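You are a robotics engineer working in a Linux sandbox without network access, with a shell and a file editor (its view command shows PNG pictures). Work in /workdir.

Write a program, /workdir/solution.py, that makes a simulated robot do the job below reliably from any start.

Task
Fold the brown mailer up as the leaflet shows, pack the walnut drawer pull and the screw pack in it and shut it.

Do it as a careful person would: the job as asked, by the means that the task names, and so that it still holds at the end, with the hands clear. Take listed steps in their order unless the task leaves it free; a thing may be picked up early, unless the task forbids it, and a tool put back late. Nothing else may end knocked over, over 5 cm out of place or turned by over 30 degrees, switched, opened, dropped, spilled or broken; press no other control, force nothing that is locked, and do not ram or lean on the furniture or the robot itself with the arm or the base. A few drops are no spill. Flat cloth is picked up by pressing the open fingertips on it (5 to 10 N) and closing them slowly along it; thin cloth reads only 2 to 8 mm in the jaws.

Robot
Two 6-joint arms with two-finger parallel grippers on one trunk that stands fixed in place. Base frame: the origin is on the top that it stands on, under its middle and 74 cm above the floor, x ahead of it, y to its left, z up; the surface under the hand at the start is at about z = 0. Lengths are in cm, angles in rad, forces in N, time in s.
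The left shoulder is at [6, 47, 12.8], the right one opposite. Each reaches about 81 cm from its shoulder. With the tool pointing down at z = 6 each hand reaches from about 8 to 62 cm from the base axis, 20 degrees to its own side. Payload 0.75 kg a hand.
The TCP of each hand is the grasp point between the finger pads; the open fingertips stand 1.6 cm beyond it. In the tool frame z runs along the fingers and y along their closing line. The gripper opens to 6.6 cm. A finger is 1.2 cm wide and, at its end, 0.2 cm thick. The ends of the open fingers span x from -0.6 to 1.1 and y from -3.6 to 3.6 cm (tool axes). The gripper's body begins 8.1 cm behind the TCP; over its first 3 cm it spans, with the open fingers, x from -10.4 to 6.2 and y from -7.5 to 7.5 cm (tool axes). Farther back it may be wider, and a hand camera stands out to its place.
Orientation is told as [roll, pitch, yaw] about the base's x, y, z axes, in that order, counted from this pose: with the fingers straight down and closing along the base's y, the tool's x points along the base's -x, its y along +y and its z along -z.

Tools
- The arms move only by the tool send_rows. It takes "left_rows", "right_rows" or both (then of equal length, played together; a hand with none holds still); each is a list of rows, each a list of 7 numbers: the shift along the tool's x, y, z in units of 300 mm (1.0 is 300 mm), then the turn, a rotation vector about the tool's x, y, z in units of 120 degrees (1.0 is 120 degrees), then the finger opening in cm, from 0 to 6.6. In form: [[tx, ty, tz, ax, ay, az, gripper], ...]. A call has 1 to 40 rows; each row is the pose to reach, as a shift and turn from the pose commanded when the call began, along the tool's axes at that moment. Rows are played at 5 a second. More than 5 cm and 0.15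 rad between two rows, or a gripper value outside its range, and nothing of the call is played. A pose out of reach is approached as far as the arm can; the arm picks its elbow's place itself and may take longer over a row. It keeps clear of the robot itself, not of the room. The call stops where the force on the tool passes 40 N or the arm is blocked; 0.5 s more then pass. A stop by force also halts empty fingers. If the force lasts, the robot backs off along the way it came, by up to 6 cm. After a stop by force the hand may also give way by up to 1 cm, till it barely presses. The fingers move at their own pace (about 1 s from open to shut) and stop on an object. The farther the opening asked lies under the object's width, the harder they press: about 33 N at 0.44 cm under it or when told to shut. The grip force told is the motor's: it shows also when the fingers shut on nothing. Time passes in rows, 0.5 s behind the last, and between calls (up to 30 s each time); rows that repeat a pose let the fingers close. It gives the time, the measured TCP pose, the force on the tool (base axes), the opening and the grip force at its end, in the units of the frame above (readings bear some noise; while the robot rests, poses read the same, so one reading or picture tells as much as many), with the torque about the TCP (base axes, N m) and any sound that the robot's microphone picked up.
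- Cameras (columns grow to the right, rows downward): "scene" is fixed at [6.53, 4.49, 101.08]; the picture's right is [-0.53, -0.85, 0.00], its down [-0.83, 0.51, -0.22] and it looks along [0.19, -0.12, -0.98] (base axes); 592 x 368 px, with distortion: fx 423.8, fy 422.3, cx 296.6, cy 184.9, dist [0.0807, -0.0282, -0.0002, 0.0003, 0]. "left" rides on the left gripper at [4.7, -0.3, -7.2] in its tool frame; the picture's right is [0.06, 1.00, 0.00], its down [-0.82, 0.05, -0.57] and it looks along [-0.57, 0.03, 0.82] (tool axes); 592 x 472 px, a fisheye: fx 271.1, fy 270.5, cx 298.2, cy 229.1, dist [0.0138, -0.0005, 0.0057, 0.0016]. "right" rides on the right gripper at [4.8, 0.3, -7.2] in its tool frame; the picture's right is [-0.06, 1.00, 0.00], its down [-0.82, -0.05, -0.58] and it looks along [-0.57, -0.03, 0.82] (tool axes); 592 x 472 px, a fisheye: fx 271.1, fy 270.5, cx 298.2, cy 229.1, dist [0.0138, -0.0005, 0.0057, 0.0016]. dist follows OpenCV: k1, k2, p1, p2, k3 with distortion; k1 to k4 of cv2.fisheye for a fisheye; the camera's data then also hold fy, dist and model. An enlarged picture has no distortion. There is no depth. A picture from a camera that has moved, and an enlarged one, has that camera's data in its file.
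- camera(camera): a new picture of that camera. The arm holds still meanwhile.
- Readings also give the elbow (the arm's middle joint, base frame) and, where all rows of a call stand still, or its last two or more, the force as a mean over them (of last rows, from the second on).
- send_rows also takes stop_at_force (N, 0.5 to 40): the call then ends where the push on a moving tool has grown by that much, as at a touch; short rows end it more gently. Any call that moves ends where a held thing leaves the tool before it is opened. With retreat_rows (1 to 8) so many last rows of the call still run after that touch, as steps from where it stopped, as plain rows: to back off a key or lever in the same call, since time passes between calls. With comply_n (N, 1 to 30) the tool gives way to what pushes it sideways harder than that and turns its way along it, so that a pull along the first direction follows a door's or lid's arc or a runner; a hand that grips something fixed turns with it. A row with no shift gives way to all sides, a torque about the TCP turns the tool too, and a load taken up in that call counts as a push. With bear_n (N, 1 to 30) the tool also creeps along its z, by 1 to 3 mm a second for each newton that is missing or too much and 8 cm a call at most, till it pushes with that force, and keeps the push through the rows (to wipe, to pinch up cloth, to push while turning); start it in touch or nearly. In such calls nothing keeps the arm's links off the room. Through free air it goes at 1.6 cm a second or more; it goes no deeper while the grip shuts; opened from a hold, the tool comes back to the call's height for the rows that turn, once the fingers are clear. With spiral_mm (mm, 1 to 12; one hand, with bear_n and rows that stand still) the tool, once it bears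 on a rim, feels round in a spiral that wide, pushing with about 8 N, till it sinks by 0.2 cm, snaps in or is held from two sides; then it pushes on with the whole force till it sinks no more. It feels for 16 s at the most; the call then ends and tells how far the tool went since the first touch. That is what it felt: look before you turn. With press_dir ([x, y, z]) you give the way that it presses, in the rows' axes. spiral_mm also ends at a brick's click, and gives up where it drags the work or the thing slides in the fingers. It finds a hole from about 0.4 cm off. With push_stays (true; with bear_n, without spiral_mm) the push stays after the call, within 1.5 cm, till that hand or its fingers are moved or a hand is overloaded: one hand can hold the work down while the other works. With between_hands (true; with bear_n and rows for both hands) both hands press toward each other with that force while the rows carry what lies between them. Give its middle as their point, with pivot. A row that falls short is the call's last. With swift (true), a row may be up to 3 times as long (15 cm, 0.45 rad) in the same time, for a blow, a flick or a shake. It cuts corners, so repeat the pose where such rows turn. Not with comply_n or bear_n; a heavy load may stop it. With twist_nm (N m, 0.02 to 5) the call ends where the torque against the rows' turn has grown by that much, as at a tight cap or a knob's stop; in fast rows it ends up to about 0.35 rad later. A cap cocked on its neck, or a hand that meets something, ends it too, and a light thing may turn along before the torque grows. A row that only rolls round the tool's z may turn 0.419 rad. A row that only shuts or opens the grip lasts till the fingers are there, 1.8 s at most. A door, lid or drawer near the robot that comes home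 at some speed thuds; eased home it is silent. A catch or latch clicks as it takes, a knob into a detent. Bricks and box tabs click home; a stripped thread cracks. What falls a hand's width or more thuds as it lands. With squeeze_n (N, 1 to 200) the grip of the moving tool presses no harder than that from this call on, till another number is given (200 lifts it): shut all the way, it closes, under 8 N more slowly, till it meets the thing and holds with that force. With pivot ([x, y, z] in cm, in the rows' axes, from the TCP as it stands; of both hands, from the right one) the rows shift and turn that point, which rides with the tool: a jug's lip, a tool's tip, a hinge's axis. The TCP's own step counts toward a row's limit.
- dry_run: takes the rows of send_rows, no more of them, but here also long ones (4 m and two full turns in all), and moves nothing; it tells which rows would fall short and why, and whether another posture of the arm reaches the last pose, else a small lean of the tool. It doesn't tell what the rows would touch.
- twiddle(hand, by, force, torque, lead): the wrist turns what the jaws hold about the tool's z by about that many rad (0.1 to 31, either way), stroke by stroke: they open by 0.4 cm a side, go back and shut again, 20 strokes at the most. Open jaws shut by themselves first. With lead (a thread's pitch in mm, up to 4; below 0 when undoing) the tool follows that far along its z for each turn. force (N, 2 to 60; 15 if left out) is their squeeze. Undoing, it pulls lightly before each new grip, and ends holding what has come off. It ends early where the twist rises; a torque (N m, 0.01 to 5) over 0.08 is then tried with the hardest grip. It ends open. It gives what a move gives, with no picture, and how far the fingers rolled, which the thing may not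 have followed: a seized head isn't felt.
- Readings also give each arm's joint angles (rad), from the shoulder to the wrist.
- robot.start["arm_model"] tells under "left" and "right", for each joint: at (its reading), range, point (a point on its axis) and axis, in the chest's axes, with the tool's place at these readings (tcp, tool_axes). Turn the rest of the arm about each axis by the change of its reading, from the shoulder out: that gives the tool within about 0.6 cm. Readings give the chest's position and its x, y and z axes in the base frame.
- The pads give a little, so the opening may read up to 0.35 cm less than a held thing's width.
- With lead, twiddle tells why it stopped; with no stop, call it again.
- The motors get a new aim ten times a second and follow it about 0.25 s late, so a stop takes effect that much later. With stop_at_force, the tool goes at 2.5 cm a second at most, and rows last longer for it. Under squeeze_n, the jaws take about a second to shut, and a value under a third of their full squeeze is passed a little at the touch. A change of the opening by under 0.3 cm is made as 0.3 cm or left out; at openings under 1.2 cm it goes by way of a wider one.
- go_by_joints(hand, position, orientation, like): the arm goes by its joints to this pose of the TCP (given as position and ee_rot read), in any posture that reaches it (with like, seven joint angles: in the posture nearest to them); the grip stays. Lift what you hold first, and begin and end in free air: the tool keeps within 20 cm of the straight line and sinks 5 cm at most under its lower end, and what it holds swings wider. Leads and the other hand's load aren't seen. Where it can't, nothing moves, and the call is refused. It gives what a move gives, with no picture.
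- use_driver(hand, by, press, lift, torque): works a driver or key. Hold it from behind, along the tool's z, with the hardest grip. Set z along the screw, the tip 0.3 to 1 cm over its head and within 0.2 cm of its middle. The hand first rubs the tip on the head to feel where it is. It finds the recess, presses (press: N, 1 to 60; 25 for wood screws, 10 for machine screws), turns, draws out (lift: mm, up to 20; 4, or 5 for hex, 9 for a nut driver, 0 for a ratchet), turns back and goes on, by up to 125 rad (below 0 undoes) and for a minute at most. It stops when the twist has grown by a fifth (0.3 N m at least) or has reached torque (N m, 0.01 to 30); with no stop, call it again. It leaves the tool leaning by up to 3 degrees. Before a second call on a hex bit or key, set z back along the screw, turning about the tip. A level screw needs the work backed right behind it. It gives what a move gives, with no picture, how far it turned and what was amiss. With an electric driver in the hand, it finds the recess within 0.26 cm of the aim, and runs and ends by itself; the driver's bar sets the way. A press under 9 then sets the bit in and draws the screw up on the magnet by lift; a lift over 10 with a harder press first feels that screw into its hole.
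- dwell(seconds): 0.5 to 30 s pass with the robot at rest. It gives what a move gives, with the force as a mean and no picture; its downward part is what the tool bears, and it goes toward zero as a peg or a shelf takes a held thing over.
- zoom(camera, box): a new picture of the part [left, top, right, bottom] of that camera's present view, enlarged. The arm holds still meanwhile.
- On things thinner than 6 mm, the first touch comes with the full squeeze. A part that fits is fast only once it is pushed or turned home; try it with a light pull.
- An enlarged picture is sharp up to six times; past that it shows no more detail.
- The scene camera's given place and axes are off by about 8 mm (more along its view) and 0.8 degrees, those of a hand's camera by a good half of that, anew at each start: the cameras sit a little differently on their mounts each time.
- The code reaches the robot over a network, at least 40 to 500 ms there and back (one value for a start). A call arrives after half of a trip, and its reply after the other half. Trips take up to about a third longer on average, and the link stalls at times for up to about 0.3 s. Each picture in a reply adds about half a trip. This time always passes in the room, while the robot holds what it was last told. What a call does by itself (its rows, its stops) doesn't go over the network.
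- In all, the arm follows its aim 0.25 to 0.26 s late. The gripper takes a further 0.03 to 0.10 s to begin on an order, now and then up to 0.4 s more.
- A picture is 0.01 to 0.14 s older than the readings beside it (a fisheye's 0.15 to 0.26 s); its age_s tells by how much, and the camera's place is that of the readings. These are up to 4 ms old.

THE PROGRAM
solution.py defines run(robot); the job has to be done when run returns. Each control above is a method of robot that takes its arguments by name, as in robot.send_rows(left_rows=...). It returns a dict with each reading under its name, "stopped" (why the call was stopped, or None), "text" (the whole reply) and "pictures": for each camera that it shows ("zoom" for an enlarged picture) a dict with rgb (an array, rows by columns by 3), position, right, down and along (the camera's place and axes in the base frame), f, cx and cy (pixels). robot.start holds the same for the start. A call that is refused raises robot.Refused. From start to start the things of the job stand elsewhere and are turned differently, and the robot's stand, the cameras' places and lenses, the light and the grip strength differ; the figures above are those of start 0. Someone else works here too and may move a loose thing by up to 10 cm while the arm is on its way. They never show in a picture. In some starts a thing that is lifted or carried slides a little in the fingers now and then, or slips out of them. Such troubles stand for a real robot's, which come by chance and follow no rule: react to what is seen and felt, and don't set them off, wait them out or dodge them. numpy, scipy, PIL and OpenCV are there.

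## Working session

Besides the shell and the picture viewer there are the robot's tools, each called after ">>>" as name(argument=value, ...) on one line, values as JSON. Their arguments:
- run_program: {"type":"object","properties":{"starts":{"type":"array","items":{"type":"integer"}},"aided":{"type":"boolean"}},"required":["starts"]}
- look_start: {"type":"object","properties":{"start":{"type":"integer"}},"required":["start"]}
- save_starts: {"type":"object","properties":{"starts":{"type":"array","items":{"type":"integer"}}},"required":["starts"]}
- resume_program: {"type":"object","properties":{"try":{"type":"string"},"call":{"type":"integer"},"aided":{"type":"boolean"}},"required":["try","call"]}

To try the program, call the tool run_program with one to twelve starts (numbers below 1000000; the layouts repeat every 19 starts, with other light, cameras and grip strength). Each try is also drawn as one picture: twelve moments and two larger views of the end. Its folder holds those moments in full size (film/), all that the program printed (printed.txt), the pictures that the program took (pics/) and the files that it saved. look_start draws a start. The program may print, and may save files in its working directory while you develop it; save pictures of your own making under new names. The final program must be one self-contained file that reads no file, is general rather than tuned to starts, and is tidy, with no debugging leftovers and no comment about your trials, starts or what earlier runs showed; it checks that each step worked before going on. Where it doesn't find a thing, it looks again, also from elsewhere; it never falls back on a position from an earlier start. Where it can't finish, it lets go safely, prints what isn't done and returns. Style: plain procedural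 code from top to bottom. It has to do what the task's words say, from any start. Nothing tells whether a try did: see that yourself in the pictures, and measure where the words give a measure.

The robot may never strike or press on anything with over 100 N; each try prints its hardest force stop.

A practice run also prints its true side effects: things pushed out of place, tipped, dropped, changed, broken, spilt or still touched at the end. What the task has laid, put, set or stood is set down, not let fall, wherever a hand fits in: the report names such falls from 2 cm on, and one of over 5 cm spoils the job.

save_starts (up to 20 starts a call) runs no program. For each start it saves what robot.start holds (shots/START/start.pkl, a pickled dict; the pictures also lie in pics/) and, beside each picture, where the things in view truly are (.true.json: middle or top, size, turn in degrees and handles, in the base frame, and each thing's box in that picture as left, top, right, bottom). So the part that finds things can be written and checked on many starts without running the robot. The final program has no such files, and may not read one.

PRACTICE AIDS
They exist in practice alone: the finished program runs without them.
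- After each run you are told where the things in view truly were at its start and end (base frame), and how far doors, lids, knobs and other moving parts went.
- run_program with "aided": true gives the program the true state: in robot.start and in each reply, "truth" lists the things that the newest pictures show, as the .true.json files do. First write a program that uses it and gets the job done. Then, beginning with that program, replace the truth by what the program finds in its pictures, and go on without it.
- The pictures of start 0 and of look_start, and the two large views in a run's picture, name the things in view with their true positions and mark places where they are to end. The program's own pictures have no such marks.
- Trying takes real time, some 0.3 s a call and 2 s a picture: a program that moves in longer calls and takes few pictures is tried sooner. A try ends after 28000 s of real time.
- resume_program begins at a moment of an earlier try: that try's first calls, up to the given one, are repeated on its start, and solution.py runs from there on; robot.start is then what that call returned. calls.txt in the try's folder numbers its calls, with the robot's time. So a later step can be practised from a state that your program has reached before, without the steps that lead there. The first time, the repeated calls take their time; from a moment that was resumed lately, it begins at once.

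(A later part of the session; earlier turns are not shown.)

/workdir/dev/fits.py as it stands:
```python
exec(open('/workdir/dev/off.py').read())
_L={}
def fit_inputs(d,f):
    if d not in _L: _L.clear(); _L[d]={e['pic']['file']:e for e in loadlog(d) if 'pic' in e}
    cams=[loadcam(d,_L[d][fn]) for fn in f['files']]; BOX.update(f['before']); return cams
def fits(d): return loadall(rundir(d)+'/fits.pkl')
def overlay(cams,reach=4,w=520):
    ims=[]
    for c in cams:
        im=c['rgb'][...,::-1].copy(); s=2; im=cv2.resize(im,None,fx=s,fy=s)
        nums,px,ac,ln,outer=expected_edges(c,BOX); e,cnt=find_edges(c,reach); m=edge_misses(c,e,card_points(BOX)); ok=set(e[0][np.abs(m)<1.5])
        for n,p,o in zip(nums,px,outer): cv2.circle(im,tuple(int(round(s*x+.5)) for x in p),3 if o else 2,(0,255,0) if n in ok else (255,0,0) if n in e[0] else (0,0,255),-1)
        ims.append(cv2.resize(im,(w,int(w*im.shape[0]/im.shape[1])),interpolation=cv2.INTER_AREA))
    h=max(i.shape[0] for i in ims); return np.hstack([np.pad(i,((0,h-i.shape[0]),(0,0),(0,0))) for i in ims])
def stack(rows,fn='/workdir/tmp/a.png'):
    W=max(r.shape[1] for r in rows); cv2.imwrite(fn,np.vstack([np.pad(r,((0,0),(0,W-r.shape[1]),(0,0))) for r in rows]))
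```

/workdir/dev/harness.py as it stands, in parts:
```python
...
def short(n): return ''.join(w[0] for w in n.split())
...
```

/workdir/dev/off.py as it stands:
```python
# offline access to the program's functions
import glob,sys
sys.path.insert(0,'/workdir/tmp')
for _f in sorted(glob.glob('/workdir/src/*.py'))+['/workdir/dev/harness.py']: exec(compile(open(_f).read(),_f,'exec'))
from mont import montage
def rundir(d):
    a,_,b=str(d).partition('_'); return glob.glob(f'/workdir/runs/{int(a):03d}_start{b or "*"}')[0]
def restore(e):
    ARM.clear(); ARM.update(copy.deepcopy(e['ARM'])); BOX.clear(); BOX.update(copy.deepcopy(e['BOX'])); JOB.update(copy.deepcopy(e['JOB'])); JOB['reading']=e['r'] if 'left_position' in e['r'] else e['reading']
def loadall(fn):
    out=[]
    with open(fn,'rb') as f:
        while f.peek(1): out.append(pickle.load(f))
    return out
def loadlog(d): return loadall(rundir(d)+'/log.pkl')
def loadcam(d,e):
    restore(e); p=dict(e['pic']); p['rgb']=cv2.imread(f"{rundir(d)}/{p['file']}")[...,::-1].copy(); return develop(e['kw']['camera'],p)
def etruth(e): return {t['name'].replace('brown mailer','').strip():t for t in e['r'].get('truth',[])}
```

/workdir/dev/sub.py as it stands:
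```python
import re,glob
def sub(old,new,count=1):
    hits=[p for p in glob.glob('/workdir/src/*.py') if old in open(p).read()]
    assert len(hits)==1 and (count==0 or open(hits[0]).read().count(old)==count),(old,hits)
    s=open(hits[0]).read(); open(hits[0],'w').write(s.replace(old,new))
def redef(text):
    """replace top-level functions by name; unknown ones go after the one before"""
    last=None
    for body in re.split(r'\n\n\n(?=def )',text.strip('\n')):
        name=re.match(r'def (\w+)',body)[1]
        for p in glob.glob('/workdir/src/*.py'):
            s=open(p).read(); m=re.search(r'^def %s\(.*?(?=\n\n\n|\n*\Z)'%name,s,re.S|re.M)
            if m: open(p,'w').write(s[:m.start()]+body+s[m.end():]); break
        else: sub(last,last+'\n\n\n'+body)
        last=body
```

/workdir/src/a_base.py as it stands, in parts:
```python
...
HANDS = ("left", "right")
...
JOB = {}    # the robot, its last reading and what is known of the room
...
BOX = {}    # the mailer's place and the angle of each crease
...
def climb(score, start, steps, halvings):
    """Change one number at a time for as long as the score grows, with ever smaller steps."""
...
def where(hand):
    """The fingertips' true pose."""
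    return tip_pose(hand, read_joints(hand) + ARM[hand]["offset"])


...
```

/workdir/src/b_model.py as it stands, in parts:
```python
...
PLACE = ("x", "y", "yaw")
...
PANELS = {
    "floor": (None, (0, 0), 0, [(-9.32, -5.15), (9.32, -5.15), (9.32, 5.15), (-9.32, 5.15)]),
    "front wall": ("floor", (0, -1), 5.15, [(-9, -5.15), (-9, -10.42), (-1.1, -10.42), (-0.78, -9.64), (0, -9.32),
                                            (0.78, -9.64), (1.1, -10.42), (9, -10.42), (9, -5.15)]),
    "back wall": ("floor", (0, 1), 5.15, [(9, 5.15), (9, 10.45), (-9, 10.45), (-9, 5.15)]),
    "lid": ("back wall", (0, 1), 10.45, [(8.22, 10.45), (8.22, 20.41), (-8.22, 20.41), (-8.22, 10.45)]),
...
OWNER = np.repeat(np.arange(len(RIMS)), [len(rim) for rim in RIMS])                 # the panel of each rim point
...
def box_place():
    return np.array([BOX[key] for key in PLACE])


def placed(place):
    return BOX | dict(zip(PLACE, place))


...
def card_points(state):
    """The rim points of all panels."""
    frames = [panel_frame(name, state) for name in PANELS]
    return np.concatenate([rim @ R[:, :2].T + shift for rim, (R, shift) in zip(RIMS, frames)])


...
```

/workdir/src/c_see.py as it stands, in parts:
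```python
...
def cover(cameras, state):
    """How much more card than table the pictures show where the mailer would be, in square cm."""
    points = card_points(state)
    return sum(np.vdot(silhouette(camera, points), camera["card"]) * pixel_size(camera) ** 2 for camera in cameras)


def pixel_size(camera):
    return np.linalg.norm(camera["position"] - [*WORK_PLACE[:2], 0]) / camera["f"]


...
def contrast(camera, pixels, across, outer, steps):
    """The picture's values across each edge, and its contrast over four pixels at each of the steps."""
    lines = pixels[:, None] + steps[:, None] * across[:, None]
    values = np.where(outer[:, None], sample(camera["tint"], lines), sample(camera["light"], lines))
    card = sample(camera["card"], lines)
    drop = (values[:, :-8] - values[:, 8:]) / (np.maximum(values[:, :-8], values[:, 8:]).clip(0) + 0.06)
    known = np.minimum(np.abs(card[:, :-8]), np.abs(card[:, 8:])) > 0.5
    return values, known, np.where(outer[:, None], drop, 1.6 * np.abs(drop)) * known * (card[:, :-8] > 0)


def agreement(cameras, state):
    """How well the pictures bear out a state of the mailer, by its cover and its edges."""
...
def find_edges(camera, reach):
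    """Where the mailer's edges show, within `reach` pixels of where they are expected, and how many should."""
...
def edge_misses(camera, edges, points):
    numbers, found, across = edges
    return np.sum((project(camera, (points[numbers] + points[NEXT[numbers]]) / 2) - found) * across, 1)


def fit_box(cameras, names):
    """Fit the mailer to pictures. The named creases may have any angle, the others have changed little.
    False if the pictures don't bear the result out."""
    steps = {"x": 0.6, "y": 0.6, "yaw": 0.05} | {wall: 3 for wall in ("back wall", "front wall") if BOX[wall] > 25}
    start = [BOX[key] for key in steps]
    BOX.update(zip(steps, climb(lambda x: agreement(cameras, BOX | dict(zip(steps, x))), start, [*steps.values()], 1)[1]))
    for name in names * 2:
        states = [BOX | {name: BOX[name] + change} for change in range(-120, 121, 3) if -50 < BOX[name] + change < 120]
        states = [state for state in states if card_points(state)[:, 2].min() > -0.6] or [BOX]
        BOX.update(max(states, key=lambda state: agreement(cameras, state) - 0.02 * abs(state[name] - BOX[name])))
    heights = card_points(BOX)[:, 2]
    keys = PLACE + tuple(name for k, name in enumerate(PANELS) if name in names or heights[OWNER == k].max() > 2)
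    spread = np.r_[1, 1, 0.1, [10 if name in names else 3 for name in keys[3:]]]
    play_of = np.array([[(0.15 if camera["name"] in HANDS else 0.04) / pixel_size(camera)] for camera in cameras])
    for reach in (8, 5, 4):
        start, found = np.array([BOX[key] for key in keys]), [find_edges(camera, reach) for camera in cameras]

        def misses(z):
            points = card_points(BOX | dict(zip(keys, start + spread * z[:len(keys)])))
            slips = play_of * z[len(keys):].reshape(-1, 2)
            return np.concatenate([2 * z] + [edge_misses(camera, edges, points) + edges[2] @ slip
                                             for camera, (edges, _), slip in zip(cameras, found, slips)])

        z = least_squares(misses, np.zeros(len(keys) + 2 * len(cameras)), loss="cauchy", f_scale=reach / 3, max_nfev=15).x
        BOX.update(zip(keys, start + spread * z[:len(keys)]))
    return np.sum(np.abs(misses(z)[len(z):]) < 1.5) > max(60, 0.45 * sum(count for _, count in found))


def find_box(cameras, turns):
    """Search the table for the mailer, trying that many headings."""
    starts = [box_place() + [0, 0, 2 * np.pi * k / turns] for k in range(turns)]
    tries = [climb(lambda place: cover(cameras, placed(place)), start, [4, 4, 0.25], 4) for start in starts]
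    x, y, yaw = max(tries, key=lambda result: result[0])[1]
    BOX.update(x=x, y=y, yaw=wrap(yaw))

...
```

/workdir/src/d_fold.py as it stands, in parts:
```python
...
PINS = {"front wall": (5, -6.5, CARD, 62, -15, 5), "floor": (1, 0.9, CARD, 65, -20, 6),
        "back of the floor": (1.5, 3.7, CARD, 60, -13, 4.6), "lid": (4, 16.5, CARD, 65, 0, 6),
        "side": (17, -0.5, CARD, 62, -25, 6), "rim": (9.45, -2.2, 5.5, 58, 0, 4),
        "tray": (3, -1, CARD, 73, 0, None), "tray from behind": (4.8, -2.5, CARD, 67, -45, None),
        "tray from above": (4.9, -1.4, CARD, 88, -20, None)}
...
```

```bash
cd /workdir && grep -h "MARK [56]" runs/048_start*/notes.txt | sed 's/.*\(bw=[0-9]* fw=[0-9]*\).*/\1/' | tr '\n' ';'; echo; for s in 28 34 36 25 21; do n=$(grep "MARK 11" runs/048_start$s/notes.txt | sed 's/\[\([0-9]*\).*/\1/'); echo == $s; ./tr 48 $s $n $((n+36)) | grep -v unpin; done
```

```text
bw=88 fw=90;bw=84 fw=83;bw=88 fw=87;bw=81 fw=84;bw=88 fw=88;bw=83 fw=80;bw=88 fw=87;bw=86 fw=82;bw=88 fw=88;bw=84 fw=82;bw=86 fw=88;bw=80 fw=82;bw=84 fw=88;bw=79 fw=81;bw=89 fw=86;bw=83 fw=82;bw=88 fw=88;bw=83 fw=82;
== 28
[367] spot pull scene [16.3 1.5 -90.9] [16.6, 1.8, 1.6] 89.0 0
[367] MARK 11 he drawer pull: lbe=89 lfe=89 liw=97 llw=103 low=90 lwt=82 l=-21 rbe=89 rlw=103 row=90 rwt=92 tf=49 | 17.9,1.5,-91 | l[2 1 -6] r[-2 -1 0
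[370] see shut_lid d[-1 -1 0] l=-21/-21 tf=46/49
[371] pin: bw=89 fw=90 riw=88 | 17.9,1.5,-91 t1 | l[-2 0 -3] r[-2 -1 -1]
[373] see pin d[-1 0 0]
 ! 374 stopped in row 37 (right hand): the held thing left the tool
[375] lead_lid: l=72 rfe=89 tf=89 | 17.9,1.5,-91 | l[-3 -1 -3] r[-3 -8 1]
[376] lead_lid: l=86 tf=46 | 18.0,1.5,-91 | l[-3 -1 -3] r[-2 4 4]
[379] lead_lid: l=53 tf=52 | 17.9,1.5,-91 | l[-4 -1 -4] r[1 4 -2]
[385] see shut_lid d[0 0 1] l=52/53 tf=54/52
[386] pin: | 17.9,1.5,-91 | l[-2 -1 -4] r[-2 2 1]
[388] see pin d[-1 0 1]
[389] lead_lid: l=85 tf=61 | 18.1,1.6,-90 | l[-3 -1 -4] r[-2 -5 0]
[390] lead_lid: tf=46 | 18.1,1.6,-90 | l[-3 -2 -4] r[-2 3 5]
[393] lead_lid: l=53 tf=52 | 18.0,1.6,-90 | l[-4 -2 -4] r[-1 5 -1]
[399] see shut_lid d[0 -1 0] l=52/53 tf=53/52
[400] pin: | 18.0,1.6,-90 | l[-4 -2 -4] r[-1 2 2]
[402] see pin d[-1 0 0]
[403] lead_lid: l=86 tf=49 | 18.1,1.6,-90 | l[-5 -2 -5] r[-1 -1 3]
== 34
[354] spot pull scene [16.7 0.9 -89.8] [16.6, 0.9, 1.6] 88.0 0
[354] MARK 11 he drawer pull: lbe=89 lfe=89 liw=99 llw=103 low=90 lwt=80 l=-21 rbe=89 rlw=103 row=90 rwt=82 tf=49 | 17.8,0.9,-92 | l[-2 -1 -2] r[-1 2 
[357] see shut_lid d[0 -2 1] l=-23/-21 tf=47/49
[358] pin: bw=89 fw=90 riw=97 | 17.8,0.9,-92 t1 | l[0 -1 -1] r[-1 3 0]
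[360] see pin d[0 3 0]
 ! 361 stopped in row 36 (right hand): the held thing left the tool
[362] lead_lid: l=62 rfe=90 tf=100 | 17.8,1.0,-92 | l[-6 -2 -4] r[-6 -3 10]
[363] lead_lid: l=85 tf=50 | 17.8,1.0,-92 | l[-6 -2 -4] r[-2 3 4]
[366] lead_lid: l=53 tf=54 | 17.8,1.0,-92 | l[-6 -3 -4] r[0 2 -2]
[372] see shut_lid d[0 0 0] l=52/53 tf=57/54
[373] pin: | 17.7,0.9,-92 | l[-3 -3 -3] r[-2 0 2]
[375] see pin d[-1 1 0]
[376] lead_lid: l=85 tf=61 | 17.8,1.0,-92 | l[-5 -3 -5] r[-2 -5 0]
[377] lead_lid: tf=48 | 17.8,1.0,-92 | l[-5 -3 -5] r[-2 2 5]
[380] lead_lid: l=53 tf=52 | 17.8,0.9,-92 | l[-6 -3 -6] r[1 2 -1]
[386] see shut_lid d[-1 -1 1] l=52/53 tf=55/52
[387] pin: | 17.8,0.9,-92 | l[-3 -4 -3] r[-1 -2 1]
[389] see pin d[-2 1 1]
[390] lead_lid: l=86 | 17.8,0.9,-92 | l[-4 -4 -4] r[-1 -1 2]
== 36
[356] spot pull scene [16.4 0. -92.5] [15.7, 0.3, 1.6] -91.0 0
[356] MARK 11 he drawer pull: lbe=89 liw=99 llw=103 low=90 lwt=80 l=-20 rbe=89 riw=100 rlw=103 row=90 rwt=79 tf=49 | 17.0,0.4,-92 | l[0 -2 -2] r[-3 1 
[359] see shut_lid d[-1 -2 -2] l=-21/-20 tf=48/49
[360] pin: bw=89 fw=89 lfe=90 | 17.0,0.4,-92 | l[-1 0 -2] r[-3 1 1]
[362] see pin d[3 -1 -2]
[363] lead_lid: l=70 rfe=89 tf=103 | 17.0,0.4,-92 | l[-1 0 -2] r[-2 -5 0]
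[364] lead_lid: l=86 tf=46 | 17.0,0.4,-92 | l[-1 0 -2] r[-2 1 4]
[367] lead_lid: l=53 tf=55 | 17.0,0.4,-92 | l[-2 0 -2] r[0 0 -2]
[373] see shut_lid d[-1 -2 -2] l=53/53 tf=56/55
[374] pin: | 17.0,0.4,-92 | l[-1 0 -2] r[-3 -3 0]
[376] see pin d[-2 0 -2]
[377] lead_lid: l=85 | 17.0,0.4,-92 | l[-2 0 -2] r[-1 -4 1]
[378] lead_lid: tf=47 | 17.0,0.4,-92 | l[-2 0 -2] r[-1 1 4]
[381] lead_lid: l=53 tf=53 | 17.0,0.4,-92 | l[-3 0 -3] r[0 1 -2]
[387] see shut_lid d[-1 -1 -2] l=53/53 tf=53/53
[388] pin: | 17.0,0.4,-92 | l[-2 1 -3] r[-1 0 1]
[390] see pin d[-2 0 -2]
[391] lead_lid: l=84 tf=64 | 17.1,0.4,-91 | l[-3 0 -3] r[-1 -5 -1]
[392] lead_lid: l=86 tf=44 | 17.1,0.4,-91 | l[-3 1 -3] r[-1 0 4]
== 25
[350] spot pull scene [16.6 1.8 -94.3] [16.6, 1.6, 1.6] 87.0 0
[350] MARK 11 he drawer pull: lbe=89 lfe=89 liw=98 llw=103 low=90 lwt=81 l=-21 rbe=89 rlw=103 row=90 rwt=79 tf=53 | 17.9,1.5,-92 | l[-2 0 -5] r[-1 3 0
[353] see shut_lid d[0 1 0] l=-21/-21 tf=50/53
[354] pin: bw=89 fw=90 rfe=89 riw=100 | 17.9,1.5,-92 | l[-15 -9 -18] r[0 3 -1]
[356] see pin d[4 2 0] BAD
[358] lead_lid: l=72 tf=109 | 18.5,1.1,-95 | l[-17 -10 -21] r[-2 0 0]
[359] lead_lid: l=76 tf=98 | 16.6,1.4,-95 | l[-17 -10 -21] r[-5 8 13]g6.42
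[362] lead_lid: l=78 | 15.9,1.0,-96 | l[-18 -10 -22] r[1 1 -2]
[368] see shut_lid d[0 1 -1] l=80/78 tf=96/98?
[369] pin: | 15.9,1.0,-96 | l[-15 -9 -18] r[0 -1 1]
[371] see pin d[0 2 -1]
[372] lead_lid: | 15.9,1.0,-96 | l[-16 -10 -19] r[1 -2 1]
[373] lead_lid: l=91 tf=89 | 15.9,1.0,-96 | l[-16 -10 -19] r[-1 1 1]
[376] lead_lid: | 15.9,0.9,-96 | l[-17 -11 -21] r[0 0 -2]
[382] see shut_lid d[0 0 -1] l=90/92? tf=90/88?
[382] MARK 12 shut the lid: lbe=90 lfe=89 liw=98 llw=103 low=90 lwt=81 rbe=90 rfe=89 riw=100 rlw=103 row=90 rwt=79 | 15.9,0.9,-96 | l[-2 0 2] r[-1 -2 
== 21
[389] spot pull scene [18.6 0.7 -79. ] [18.1, 0.7, 1.6] -79.0 0
[389] MARK 11 he drawer pull: bw=89 fw=90 lbe=89 lfe=89 liw=99 llw=103 low=90 lwt=80 l=-21 rfe=89 riw=99 rlw=103 row=90 rwt=80 tf=48 | 19.4,1.5,-79 | 
[392] see shut_lid d[1 0 0] l=-20/-21 tf=46/48
[393] pin: | 19.4,1.5,-79 | l[0 -1 -2] r[-1 0 -1]
[395] see pin d[1 0 0]
 ! 396 stopped in row 39 (right hand): the held thing left the tool
[397] lead_lid: l=68 tf=103 | 19.4,1.6,-79 | l[-2 -1 -3] r[-3 -4 2]
[398] lead_lid: l=86 tf=94 | 19.4,1.6,-79 | l[-2 -1 -4] r[0 7 2]
[401] lead_lid: l=91 tf=88 | 19.4,1.6,-79 | l[-3 -1 -4] r[1 2 -3]
[407] see shut_lid d[0 -1 0] l=91/91 tf=89/88?
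[407] MARK 12 shut the lid: bw=91 lbe=90 lfe=89 liw=99 llw=103 low=90 lwt=80 l=91 rfe=89 riw=99 rlw=103 row=90 rwt=80 | 19.4,1.6,-79 | l[-1 1 -2] r[0 
```

```bash
cd /workdir && ./tr 48 24 84 186 | grep -v "unpin\|\] pry: |" | head -50; ./tr 48 21 112 130 | grep -v "unpin\|\] pry: |"; F=trace N=900 W=120 ./see 48 | grep "==\|slide_blank\|MARK 2" | cut -d'|' -f2 | tr '\n' ' '
```

```text
[84] see pin d[-1 -2 -1]
[94] pry: rfe=30 | 17.1,0.1,-90 | l[-1 -2 0] r[4 -1 -6]
[95] pry: rfe=9 | 17.1,0.1,-90 | l[-1 -2 0] r[0 1 0]
[100] see raise_front_wall d[-1 -1 0] rfe=12/9
[102] pin: | 17.1,0.1,-90 | l[-1 0 -1] r[-1 -1 2]
[104] see pin d[-1 -1 0]
[107] plough: rfe=22 | 17.1,0.1,-90 | l[-1 0 -1] r[2 0 -2]
[109] raise_front_wall: fw=35 rfe=34 | 18.5,1.7,-97 | l[-11 12 -1] r[2 1 -1]
[110] raise_front_wall: | 18.5,1.7,-97 | l[-11 12 -1] r[0 0 -1]
[115] see fold_front_wall d[0 -1 0] fw=34/35 rfe=34/34
[117] pin: | 18.3,1.5,-97 | l[-1 0 -1] r[0 0 1]
[119] see pin d[0 -2 0]
[123] overfold: fw=70 | 18.3,1.5,-96 | l[-1 0 -1] r[1 -12 -4]
[124] overfold: fw=86 | 18.3,1.5,-96 | l[-1 0 -1] r[-1 -14 -2]
[125] overfold: fw=95 | 18.9,1.3,-93 | l[-4 4 -1] r[-3 -24 0]
[126] overfold: | 19.4,1.1,-90 | l[-6 8 -1] r[-8 -35 4]
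 ! 127 stopped in row 3 (right hand): 42 N
[127] overfold: fw=65 | 20.6,1.5,-89 t1 | l[0 0 0] r[0 0 0]g0.40
[128] overfold: fw=52 | 24.8,0.3,-81 | l[3 -6 0] r[-1 10 -2]
[133] see fold_front_wall d[0 -2 -1] fw=51/52 rfe=34/33
[135] pin: | 24.8,0.4,-82 | l[1 -6 -2] r[0 0 1]
[137] see pin d[-1 -2 0]
[140] overfold: fw=76 | 24.8,0.4,-82 | l[0 -6 -2] r[1 -5 -3]
[141] overfold: fw=90 | 24.8,0.4,-82 | l[0 -6 -2] r[-3 -8 -3]
[142] overfold: fw=95 | 24.9,0.4,-81 | l[0 -5 -2] r[-9 -22 -5]
[143] overfold: fw=104 low=2 row=-6 rwt=6 | 24.9,0.4,-81 t1 | l[0 -5 0] r[-21 -39 1]g1.48
 ! 144 stopped in row 3 (right hand): 52 N
[144] overfold: fw=95 rfe=31 row=-0 rwt=1 | 24.9,0.7,-81 t1 | l[0 0 0] r[0 0 0]g2.34
[145] overfold: fw=57 | 25.3,0.0,-73 | l[0 0 0] r[3 2 -5]
[150] see fold_front_wall d[0 -2 0] fw=56/57 rfe=32/30
[152] pin: | 25.3,0.0,-73 | l[-1 -2 -1] r[-1 1 1]
[154] see pin d[0 -2 0]
[157] overfold: fw=78 | 25.3,0.0,-73 | l[-1 -2 -1] r[1 -4 -2]
[158] overfold: fw=93 | 25.3,0.0,-73 | l[-1 -2 -1] r[-1 -5 -1]
[159] overfold: fw=96 | 25.3,0.0,-73 | l[-1 -2 -1] r[-11 -19 -2]
[160] overfold: fw=112 lbe=2 row=-11 rwt=9 | 25.3,0.0,-73 t2 | l[-2 -2 1] r[-27 -34 5]g1.44
 ! 161 stopped in row 3 (right hand): the held thing left the tool
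[162] overfold: fw=146 lfe=-25 rfe=-27 row=0 rwt=0 | 25.3,-0.2,-72 | l[-2 -2 -1] r[-26 -19 8]
[163] overfold: lfe=-31 rfe=-33 | 25.3,-0.2,-72 | l[-2 -2 -1] r[-22 -12 11]
[165] overfold: fw=149 lfe=-36 rfe=-37 | 25.3,-0.2,-72 | l[-2 -2 -1] r[-19 -13 10]
[166] overfold: fw=89 lfe=-18 rfe=-9 | 25.3,-0.2,-72 | l[-2 -2 -1] r[0 -1 -3]
[171] see fold_front_wall d[0 -2 0] fw=86/89 rfe=-9/-9
[171] MARK 4 the front wall: fw=89 lfe=-18 rfe=-9 | 25.3,-0.2,-72 | l[-2 -2 -1] r[0 -1 0]
[173] pin: | 25.3,-0.1,-72 | l[-1 1 -3] r[0 -1 2]
[175] see pin d[0 -3 0]
[185] _answer < call < f < play < move < _move < pry < pry_lid_wing < insist < raise_back_wall < insist Refused('row 1 steps farther than a row can; n
[185] MARK fail: | 25.3,-0.1,-72 | l[-2 1 -3] r[-65 -32 -11]
[112] see fold_front_wall d[-1 -1 0] fw=44/44 rfe=4/3
[114] pin: | 17.9,0.8,-90 | l[-1 1 -1] r[0 -1 3]
[116] see pin d[0 -1 0]
[119] overfold: fw=73 rfe=5 | 17.9,0.8,-90 | l[-2 1 -1] r[0 -6 -2]
[120] overfold: fw=86 | 17.9,0.8,-90 | l[-2 1 -1] r[-2 -10 0]
[121] overfold: fw=112 | 17.9,0.8,-90 | l[-2 1 -1] r[-4 -13 1]
 ! 122 stopped in row 2 (left hand): 40 N
[122] overfold: fw=116 rfe=3 | 18.0,0.8,-90 | l[0 0 0] r[0 0 0]
[123] overfold: fw=63 | 20.0,0.3,-78 | l[0 2 0] r[2 3 -1]
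[128] see fold_front_wall d[0 -1 0] fw=62/63 rfe=4/3
[130] pin: | 20.0,0.3,-78 | l[0 -2 -1] r[0 1 1]
== runs/048_start20  25.0,-3.6,-59   20.8,-1.4,-79   19.0,-0.1,-87   18.2,0.2,-89  == runs/048_start21  16.6,8.7,-100   17.7,1.6,-90   17.9,0.6,-90  == runs/048_start24  18.2,7.7,-105   17.2,1.1,-91   17.1,0.1,-89  == runs/048_start25  19.9,-1.8,-90   18.6,-0.3,-90  == runs/048_start27  26.9,-0.2,-51   19.4,-0.6,-83   18.1,0.2,-90  == runs/048_start28  16.2,-2.4,-113   17.3,-0.3,-99   17.9,0.1,-93   18.5,0.2,-90  == runs/048_start32  15.7,-2.2,79   22.6,-1.8,50   22.4,-2.2,24   21.8,-2.5,3   20.8,-2.1,-20   19.7,-1.4,-45   18.4,0.5,-77   18.3,0.3,-85   18.5,0.2,-88  == runs/048_start33  16.7,4.1,-116   17.9,0.1,-93   18.4,-0.1,-89  == runs/048_start34  17.6,8.7,-105   17.9,1.1,-90   18.3,0.0,-91  == runs/048_start36  14.0,-0.8,-98   17.9,-0.2,-89  
```

```bash
cd /workdir && cat > tmp/t.py <<'EOF'
exec(open('/workdir/dev/fits.py').read())
rows=[]
for d,n in (('48_27',338),('48_21',358)):
    f=[f for f in fits(d) if f['n']==n][0]; cams=fit_inputs(d,f); BOX.update(f['after']); print({short(k):round(BOX[k]) for k in PANELS}); rows.append(overlay(cams,w=560))
stack(rows)
for d in ('48_21','48_20','48_28','48_34','48_36','48_25','48_27'):
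    L=[e for e in loadlog(d) if e['name']=='send_rows']; o={}
    for e in L:
        for h in HANDS:
            b=e['ARM'][h]['busy']
            if b in PINS: o[b]=max(o.get(b,0),round(np.linalg.norm(e['r'][h+'_ft_force'])))
    print(d,o)
EOF
python3 tmp/t.py
```

```text
{'f': 0, 'fw': 83, 'bw': 103, 'l': -34, 'tf': 48, 'lfe': 95, 'lbe': 95, 'llw': 107, 'low': 90, 'lwt': 87, 'liw': 90, 'rfe': 97, 'rbe': 91, 'rlw': 103, 'row': 90, 'rwt': 82, 'riw': 96}
{'f': 0, 'fw': 87, 'bw': 90, 'l': -21, 'tf': 45, 'lfe': 93, 'lbe': 94, 'llw': 105, 'low': 88, 'lwt': 90, 'liw': 93, 'rfe': 87, 'rbe': 84, 'rlw': 104, 'row': 90, 'rwt': 83, 'riw': 103}
48_21 {'front wall': 24, 'floor': 24, 'back of the floor': 24, 'lid': 25, 'tray': 23, 'side': 28, 'tray from behind': 24, 'tray from above': 22, 'rim': 26}
48_20 {'front wall': 24, 'floor': 24, 'back of the floor': 22, 'lid': 24, 'tray': 24, 'side': 27, 'tray from behind': 26, 'tray from above': 26, 'rim': 24}
48_28 {'front wall': 22, 'floor': 24, 'back of the floor': 22, 'lid': 23, 'tray': 20, 'side': 24, 'tray from behind': 25, 'tray from above': 23, 'rim': 25}
48_34 {'front wall': 25, 'floor': 23, 'back of the floor': 22, 'lid': 24, 'tray': 23, 'side': 27, 'tray from behind': 26, 'tray from above': 23, 'rim': 24}
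48_36 {'front wall': 24, 'floor': 24, 'back of the floor': 23, 'lid': 24, 'tray': 25, 'side': 26, 'tray from behind': 25, 'tray from above': 26, 'rim': 26}
48_25 {'front wall': 23, 'floor': 24, 'back of the floor': 24, 'lid': 23, 'tray': 25, 'side': 23, 'tray from behind': 26, 'tray from above': 20, 'rim': 4}
48_27 {'front wall': 22, 'floor': 25, 'back of the floor': 21, 'lid': 25, 'tray': 21, 'side': 24, 'tray from behind': 25, 'tray from above': 21, 'rim': 24}
```

View /workdir/tmp/a.png

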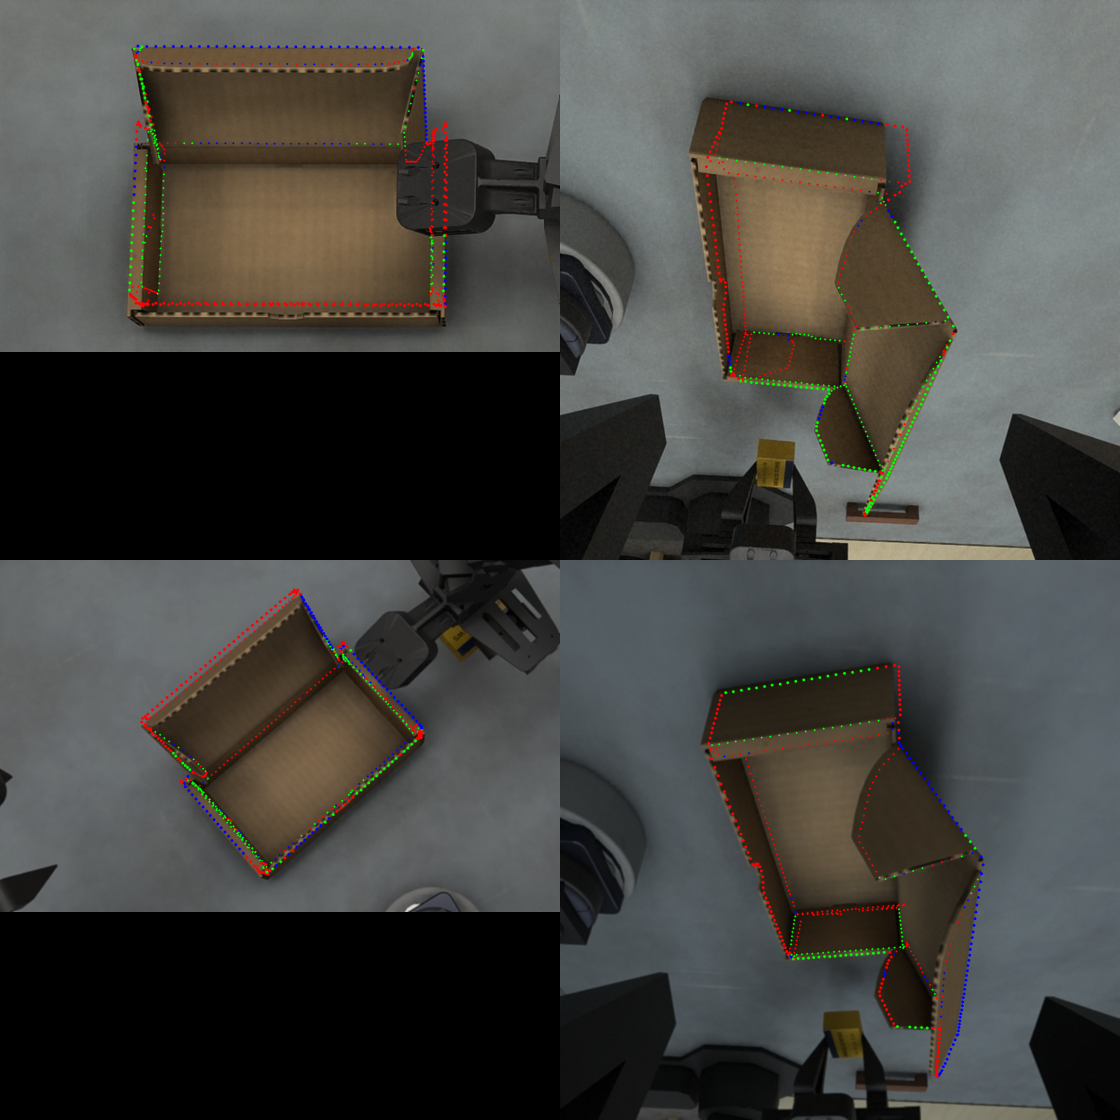

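```bash
cd /workdir && cat > tmp/t.py <<'EOF'
exec(open('/workdir/dev/fits.py').read())
rows=[]
for d,n in (('48_21',358),('48_20',366)):
    f=[f for f in fits(d) if f['n']==n][0]; cams=fit_inputs(d,f); print({short(k):round(BOX[k]) for k in PANELS},box_place()-[f['fresh'][k] for k in PLACE]-f['shift'])
    BOX.update(f['known']); BOX.update(placed(box_place()+f['shift'])); BOX['yaw']=f['before']['yaw']
    for c in cams: print([(round(cover([c],BOX|{'x':BOX['x']+dx})),round(agreement([c],BOX|{'x':BOX['x']+dx})-cover([c],BOX|{'x':BOX['x']+dx}))) for dx in (-.6,-.3,0,.3,.6,.9)])
    m=[dict(c,rgb=np.repeat(((c['card']+1)*127).astype(np.uint8)[...,None],3,2)) for c in cams]
    rows.append(overlay(cams+m[1:],w=480))
stack(rows)
EOF
python3 tmp/t.py
```

```text
{'f': 0, 'fw': 91, 'bw': 91, 'l': -22, 'tf': 39, 'lfe': 100, 'lbe': 101, 'llw': 108, 'low': 91, 'lwt': 90, 'liw': 90, 'rfe': 84, 'rbe': 82, 'rlw': 106, 'row': 88, 'rwt': 84, 'riw': 104} [-0.07  0.19 -0.  ]
[(338, 77), (350, 175), (348, 167), (334, 70), (320, 13), (306, -36)]
[(425, -71), (455, -24), (482, 149), (478, 110), (451, -28), (423, -76)]
{'f': 0, 'fw': 89, 'bw': 91, 'l': -22, 'tf': 48, 'lfe': 95, 'lbe': 93, 'llw': 106, 'low': 90, 'lwt': 87, 'liw': 89, 'rfe': 88, 'rbe': 91, 'rlw': 103, 'row': 89, 'rwt': 77, 'riw': 96} [-0.05  0.04 -0.01]
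[(301, 27), (313, 136), (307, 66), (293, 25), (279, -23), (265, -26)]
[(432, -31), (460, 88), (471, 129), (448, -14), (422, -57), (397, -79)]
```

View /workdir/tmp/a.png

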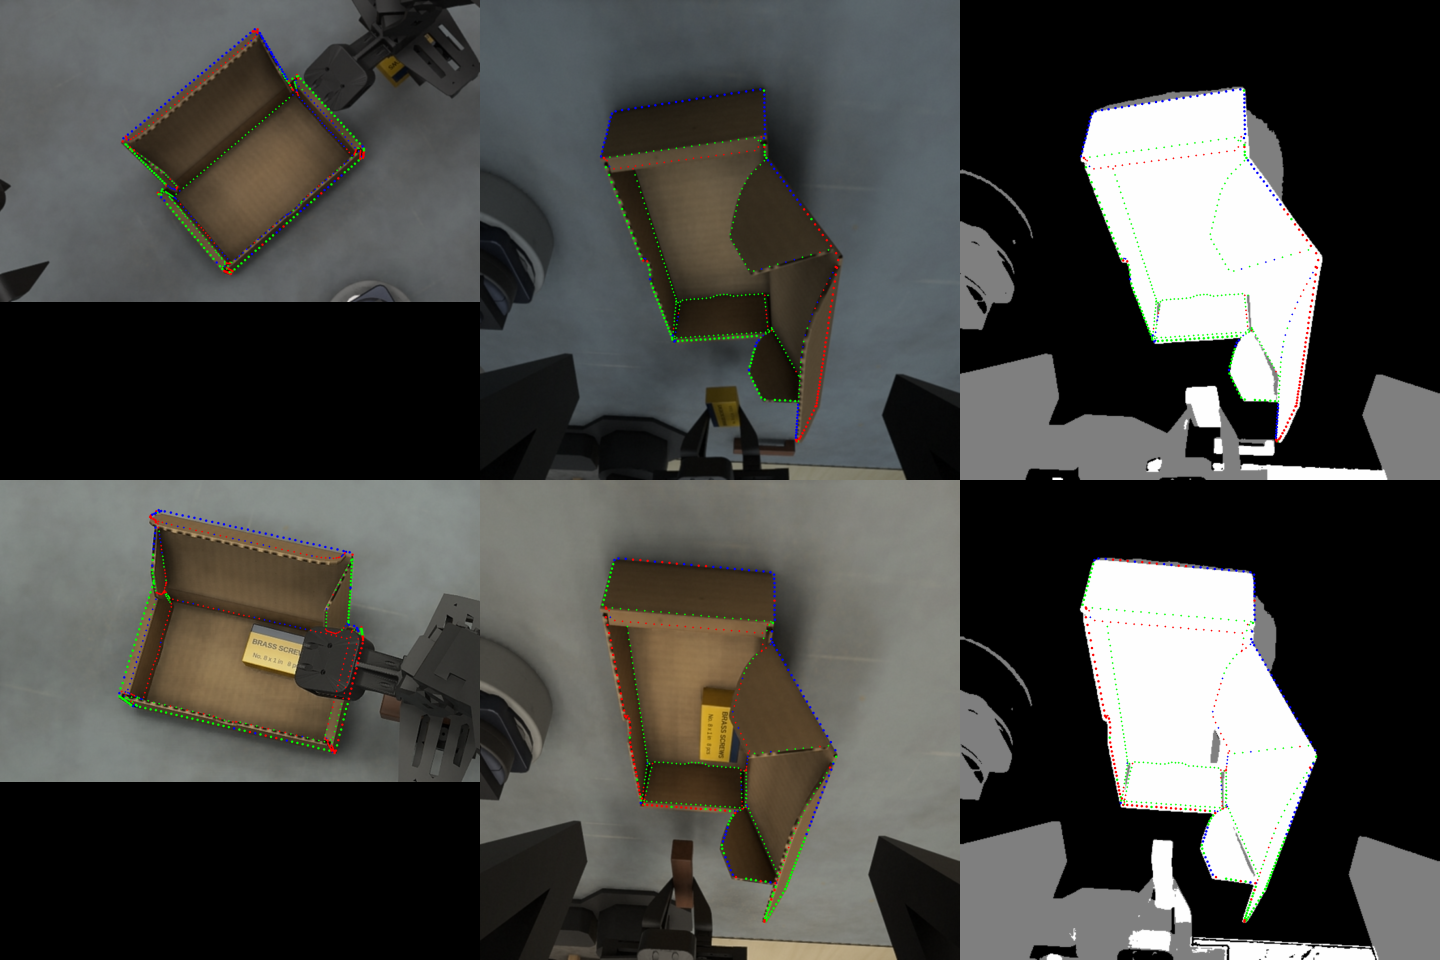

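```bash
cd /workdir && python3 - <<'EOF'
exec(open('dev/sub.py').read())
redef('''
def fit_box(cameras, names):
    """Fit the mailer's place and the angles of these creases to pictures. False if they don't bear it out.

    The other raised creases and the cameras are allowed some play, which is not kept.
    """
    believed, keys = dict(BOX), PLACE + names
    for _ in range(2):
        for name in names:
            states = [BOX | {name: BOX[name] + change} for change in range(-120, 121, 3) if -50 < BOX[name] + change < 120]
            states = [state for state in states if card_points(state)[:, 2].min() > -0.6] or [BOX]
            BOX.update(max(states, key=lambda state: agreement(cameras, state) - 0.05 * abs(state[name] - believed[name])))
        BOX.update(zip(keys, climb(lambda x: agreement(cameras, BOX | dict(zip(keys, x))), [BOX[key] for key in keys],
                                   [0.6, 0.6, 0.05] + [3] * len(names), 1)[1]))
    heights = card_points(BOX)[:, 2]
    others = {name: BOX[name] for k, name in enumerate(PANELS) if name not in names and heights[OWNER == k].max() > 2}
    keys, spread = keys + tuple(others), np.r_[1, 1, 0.1, [10] * len(names), [SPREAD] * len(others)]
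    play_of = np.array([[(0.15 if camera["name"] in HANDS else 0.04) / pixel_size(camera)] for camera in cameras])
    start, z = np.array([BOX[key] for key in keys]), np.zeros(len(keys) + 2 * len(cameras))
    for reach in REACH:
        found = [find_edges(camera, reach) for camera in cameras]

        def misses(z):
            points = card_points(BOX | dict(zip(keys, start + spread * z[:len(keys)])))
            slips = play_of * z[len(keys):].reshape(-1, 2)
            return np.concatenate([2 * z] + [edge_misses(camera, edges, points) + edges[2] @ slip
                                             for camera, (edges, _), slip in zip(cameras, found, slips)])

        z = least_squares(misses, z, loss="cauchy", f_scale=reach / 3, max_nfev=15).x
        BOX.update(zip(keys, start + spread * z[:len(keys)]))
    BOX.update(others)
    JOB['q']=np.sum(np.abs(misses(z)[len(z):]) < 1.5),sum(count for _, count in found)
    return np.sum(np.abs(misses(z)[len(z):]) < 1.5) > max(60, 0.45 * sum(count for _, count in found))
''')
sub("np.where(outer[:, None], drop, 1.6 * np.abs(drop))","np.where(outer[:, None], drop * (card[:, 8:] < 0), 1.6 * np.abs(drop))")
EOF
cat > tmp/f.py <<'EOF'
exec(open('/workdir/dev/fits.py').read())
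cv2.setNumThreads(1)
SPREAD=float(os.environ.get('S',2)); REACH=eval(os.environ.get('R','(6,4,4)'))
for a in sys.argv[1:]:
    d,first,last=a.split(':'); prev=None; E=[]; Q=[]; TT=0
    for f in fits(d):
        if not int(first)<=f['n']<=int(last): continue
        cams=fit_inputs(d,f)
        for k in PANELS:
            if not prev and k not in f['names']: BOX[k]=f['known'].get(k,BOX[k])
            if prev and f['before'][k]==prev[0][k]: BOX[k]=prev[1][k]
        if prev: BOX.update({k:prev[1][k] for k in PLACE})
        t=time.time(); ok=fit_box(cams,f['names']); TT+=time.time()-t; T=f['fresh']; q=JOB['q'][0]/JOB['q'][1]
        if f['ok']: prev=(f['after'],dict(BOX))
        e=lambda B:(np.array([B[k] for k in PLACE])-[T[k] for k in PLACE]-f['shift'])*[10,10,57.3] if 'x' in T else np.zeros(3)
        bad=[f"{short(n)}={BOX[n]:.0f}/{T[n]:.0f}" for n in f['names'] if n in T and abs(BOX[n]-T[n])>4]
        E.append(np.r_[e(f['after']),e(BOX)]); Q.append(q)
        if bad or q<0.55 or np.hypot(*e(BOX)[:2])>2.7: print(' ',f['n'],[short(n) for n in f['names']],E[-1].round(),f"{q:.2f}",*bad)
    print(d,'mean',np.mean(E,0).round(1),'sd',np.std(E,0).round(1),'q',np.min(Q).round(2),np.mean(Q).round(2),f'{TT/len(Q):.1f}s',len(Q))
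EOF
export OMP_NUM_THREADS=1 OPENBLAS_NUM_THREADS=1; (python3 tmp/f.py 48_20:295:400 48_27:285:395 48_36:282:390 > tmp/o1.txt &  python3 tmp/f.py 48_21:305:410 48_25:276:400 48_33:160:290 48_34:280:380 > tmp/o2.txt; wait); cat tmp/o1.txt tmp/o2.txt
```

```text
  393 [] [-2.  3. -0. -2.  5. -1.] 0.43
48_20 mean [ 1.2 -0.1  0.1 -0.6 -0.  -0. ] sd [4.3 1.2 0.3 0.8 1.6 0.4] q 0.43 0.65 2.5s 19
  365 [] [16.  1.  0.  3. -1.  0.] 0.59
  374 [] [16.  2. -0.  0.  0.  0.] 0.45
48_27 mean [ 5.3 -0.9  0.4 -0.3 -1.1  0.4] sd [6.8 1.5 0.2 1.1 0.8 0.2] q 0.45 0.69 2.3s 21
  362 [] [ 3. -1. -2. -0. -3. -2.] 0.77
48_36 mean [-0.8 -1.2 -1.7 -1.  -1.2 -1.8] sd [0.9 0.7 0.3 0.5 0.5 0.3] q 0.62 0.74 2.5s 20
  407 ['l', 'tf'] [ 0. -1.  0.  0. -0. -0.] 0.52
48_21 mean [ 1.3 -0.5  0.2 -0.3 -0.   0.1] sd [2.  0.9 0.3 0.7 0.6 0.3] q 0.52 0.65 2.4s 19
  320 ['rlw', 'l'] [-2.  2. -0. -2.  1. -0.] 0.60 l=-25/-21
  329 [] [ 2.  1. -0.  1.  2. -0.] 0.57
  368 ['l', 'tf'] [ 0.  1. -1.  1.  0. -1.] 0.55
  371 [] [ 0.  2. -1.  0.  0. -1.] 0.47
  382 ['l', 'tf'] [-0.  0. -1.  0.  0. -1.] 0.53
48_25 mean [-0.1  0.7 -0.4 -0.4  0.4 -0.4] sd [1.6 1.  0.2 1.2 0.8 0.2] q 0.47 0.61 2.7s 19
  263 ['row', 'rwt', 'riw'] [ 1. -0. -1.  1. -1. -1.] 0.46
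  270 ['row', 'rwt', 'riw'] [ 3. -2. -1.  1. -2. -1.] 0.59 riw=81/72
  277 ['row', 'rwt', 'riw'] [ 7. -1. -0. -0.  0. -1.] 0.72 riw=77/72
48_33 mean [ 2.  -0.4 -1.   0.3 -0.1 -1. ] sd [2.5 1.  0.4 0.7 0.8 0.3] q 0.46 0.72 3.1s 16
  291 ['tf', 'l'] [ 1. -2.  1.  1. -2.  1.] 0.55
  293 ['l', 'llw'] [ 1. -1.  1.  1. -1.  1.] 0.53
  372 ['l', 'tf'] [ 0. -0.  0. -0. -0.  0.] 0.52
  375 [] [-1.  1.  0. -1.  3.  0.] 0.48
48_34 mean [-0.1 -0.7  0.8 -0.3 -0.8  0.8] sd [0.9 1.7 0.3 0.9 1.1 0.2] q 0.48 0.67 2.5s 18
```

```bash
cd /workdir && cat > tmp/t.py <<'EOF'
exec(open('/workdir/dev/fits.py').read())
rows=[]; SPREAD=2; REACH=(6,4,4)
for d,n in (('48_20',393),('48_34',372)):
    f=[f for f in fits(d) if f['n']==n][0]; cams=fit_inputs(d,f); BOX.update({k:v for k,v in f['known'].items() if k in PANELS})
    fit_box(cams,f['names']); print(JOB['q'],box_place()-[f['fresh'][k] for k in PLACE]-f['shift'])
    rows.append(overlay(cams,w=500))
stack(rows)
EOF
python3 tmp/t.py
```

```text
(np.int64(187), np.int64(536)) [-0.18  0.6  -0.01]
(np.int64(473), np.int64(814)) [-0.01  0.01  0.01]
```

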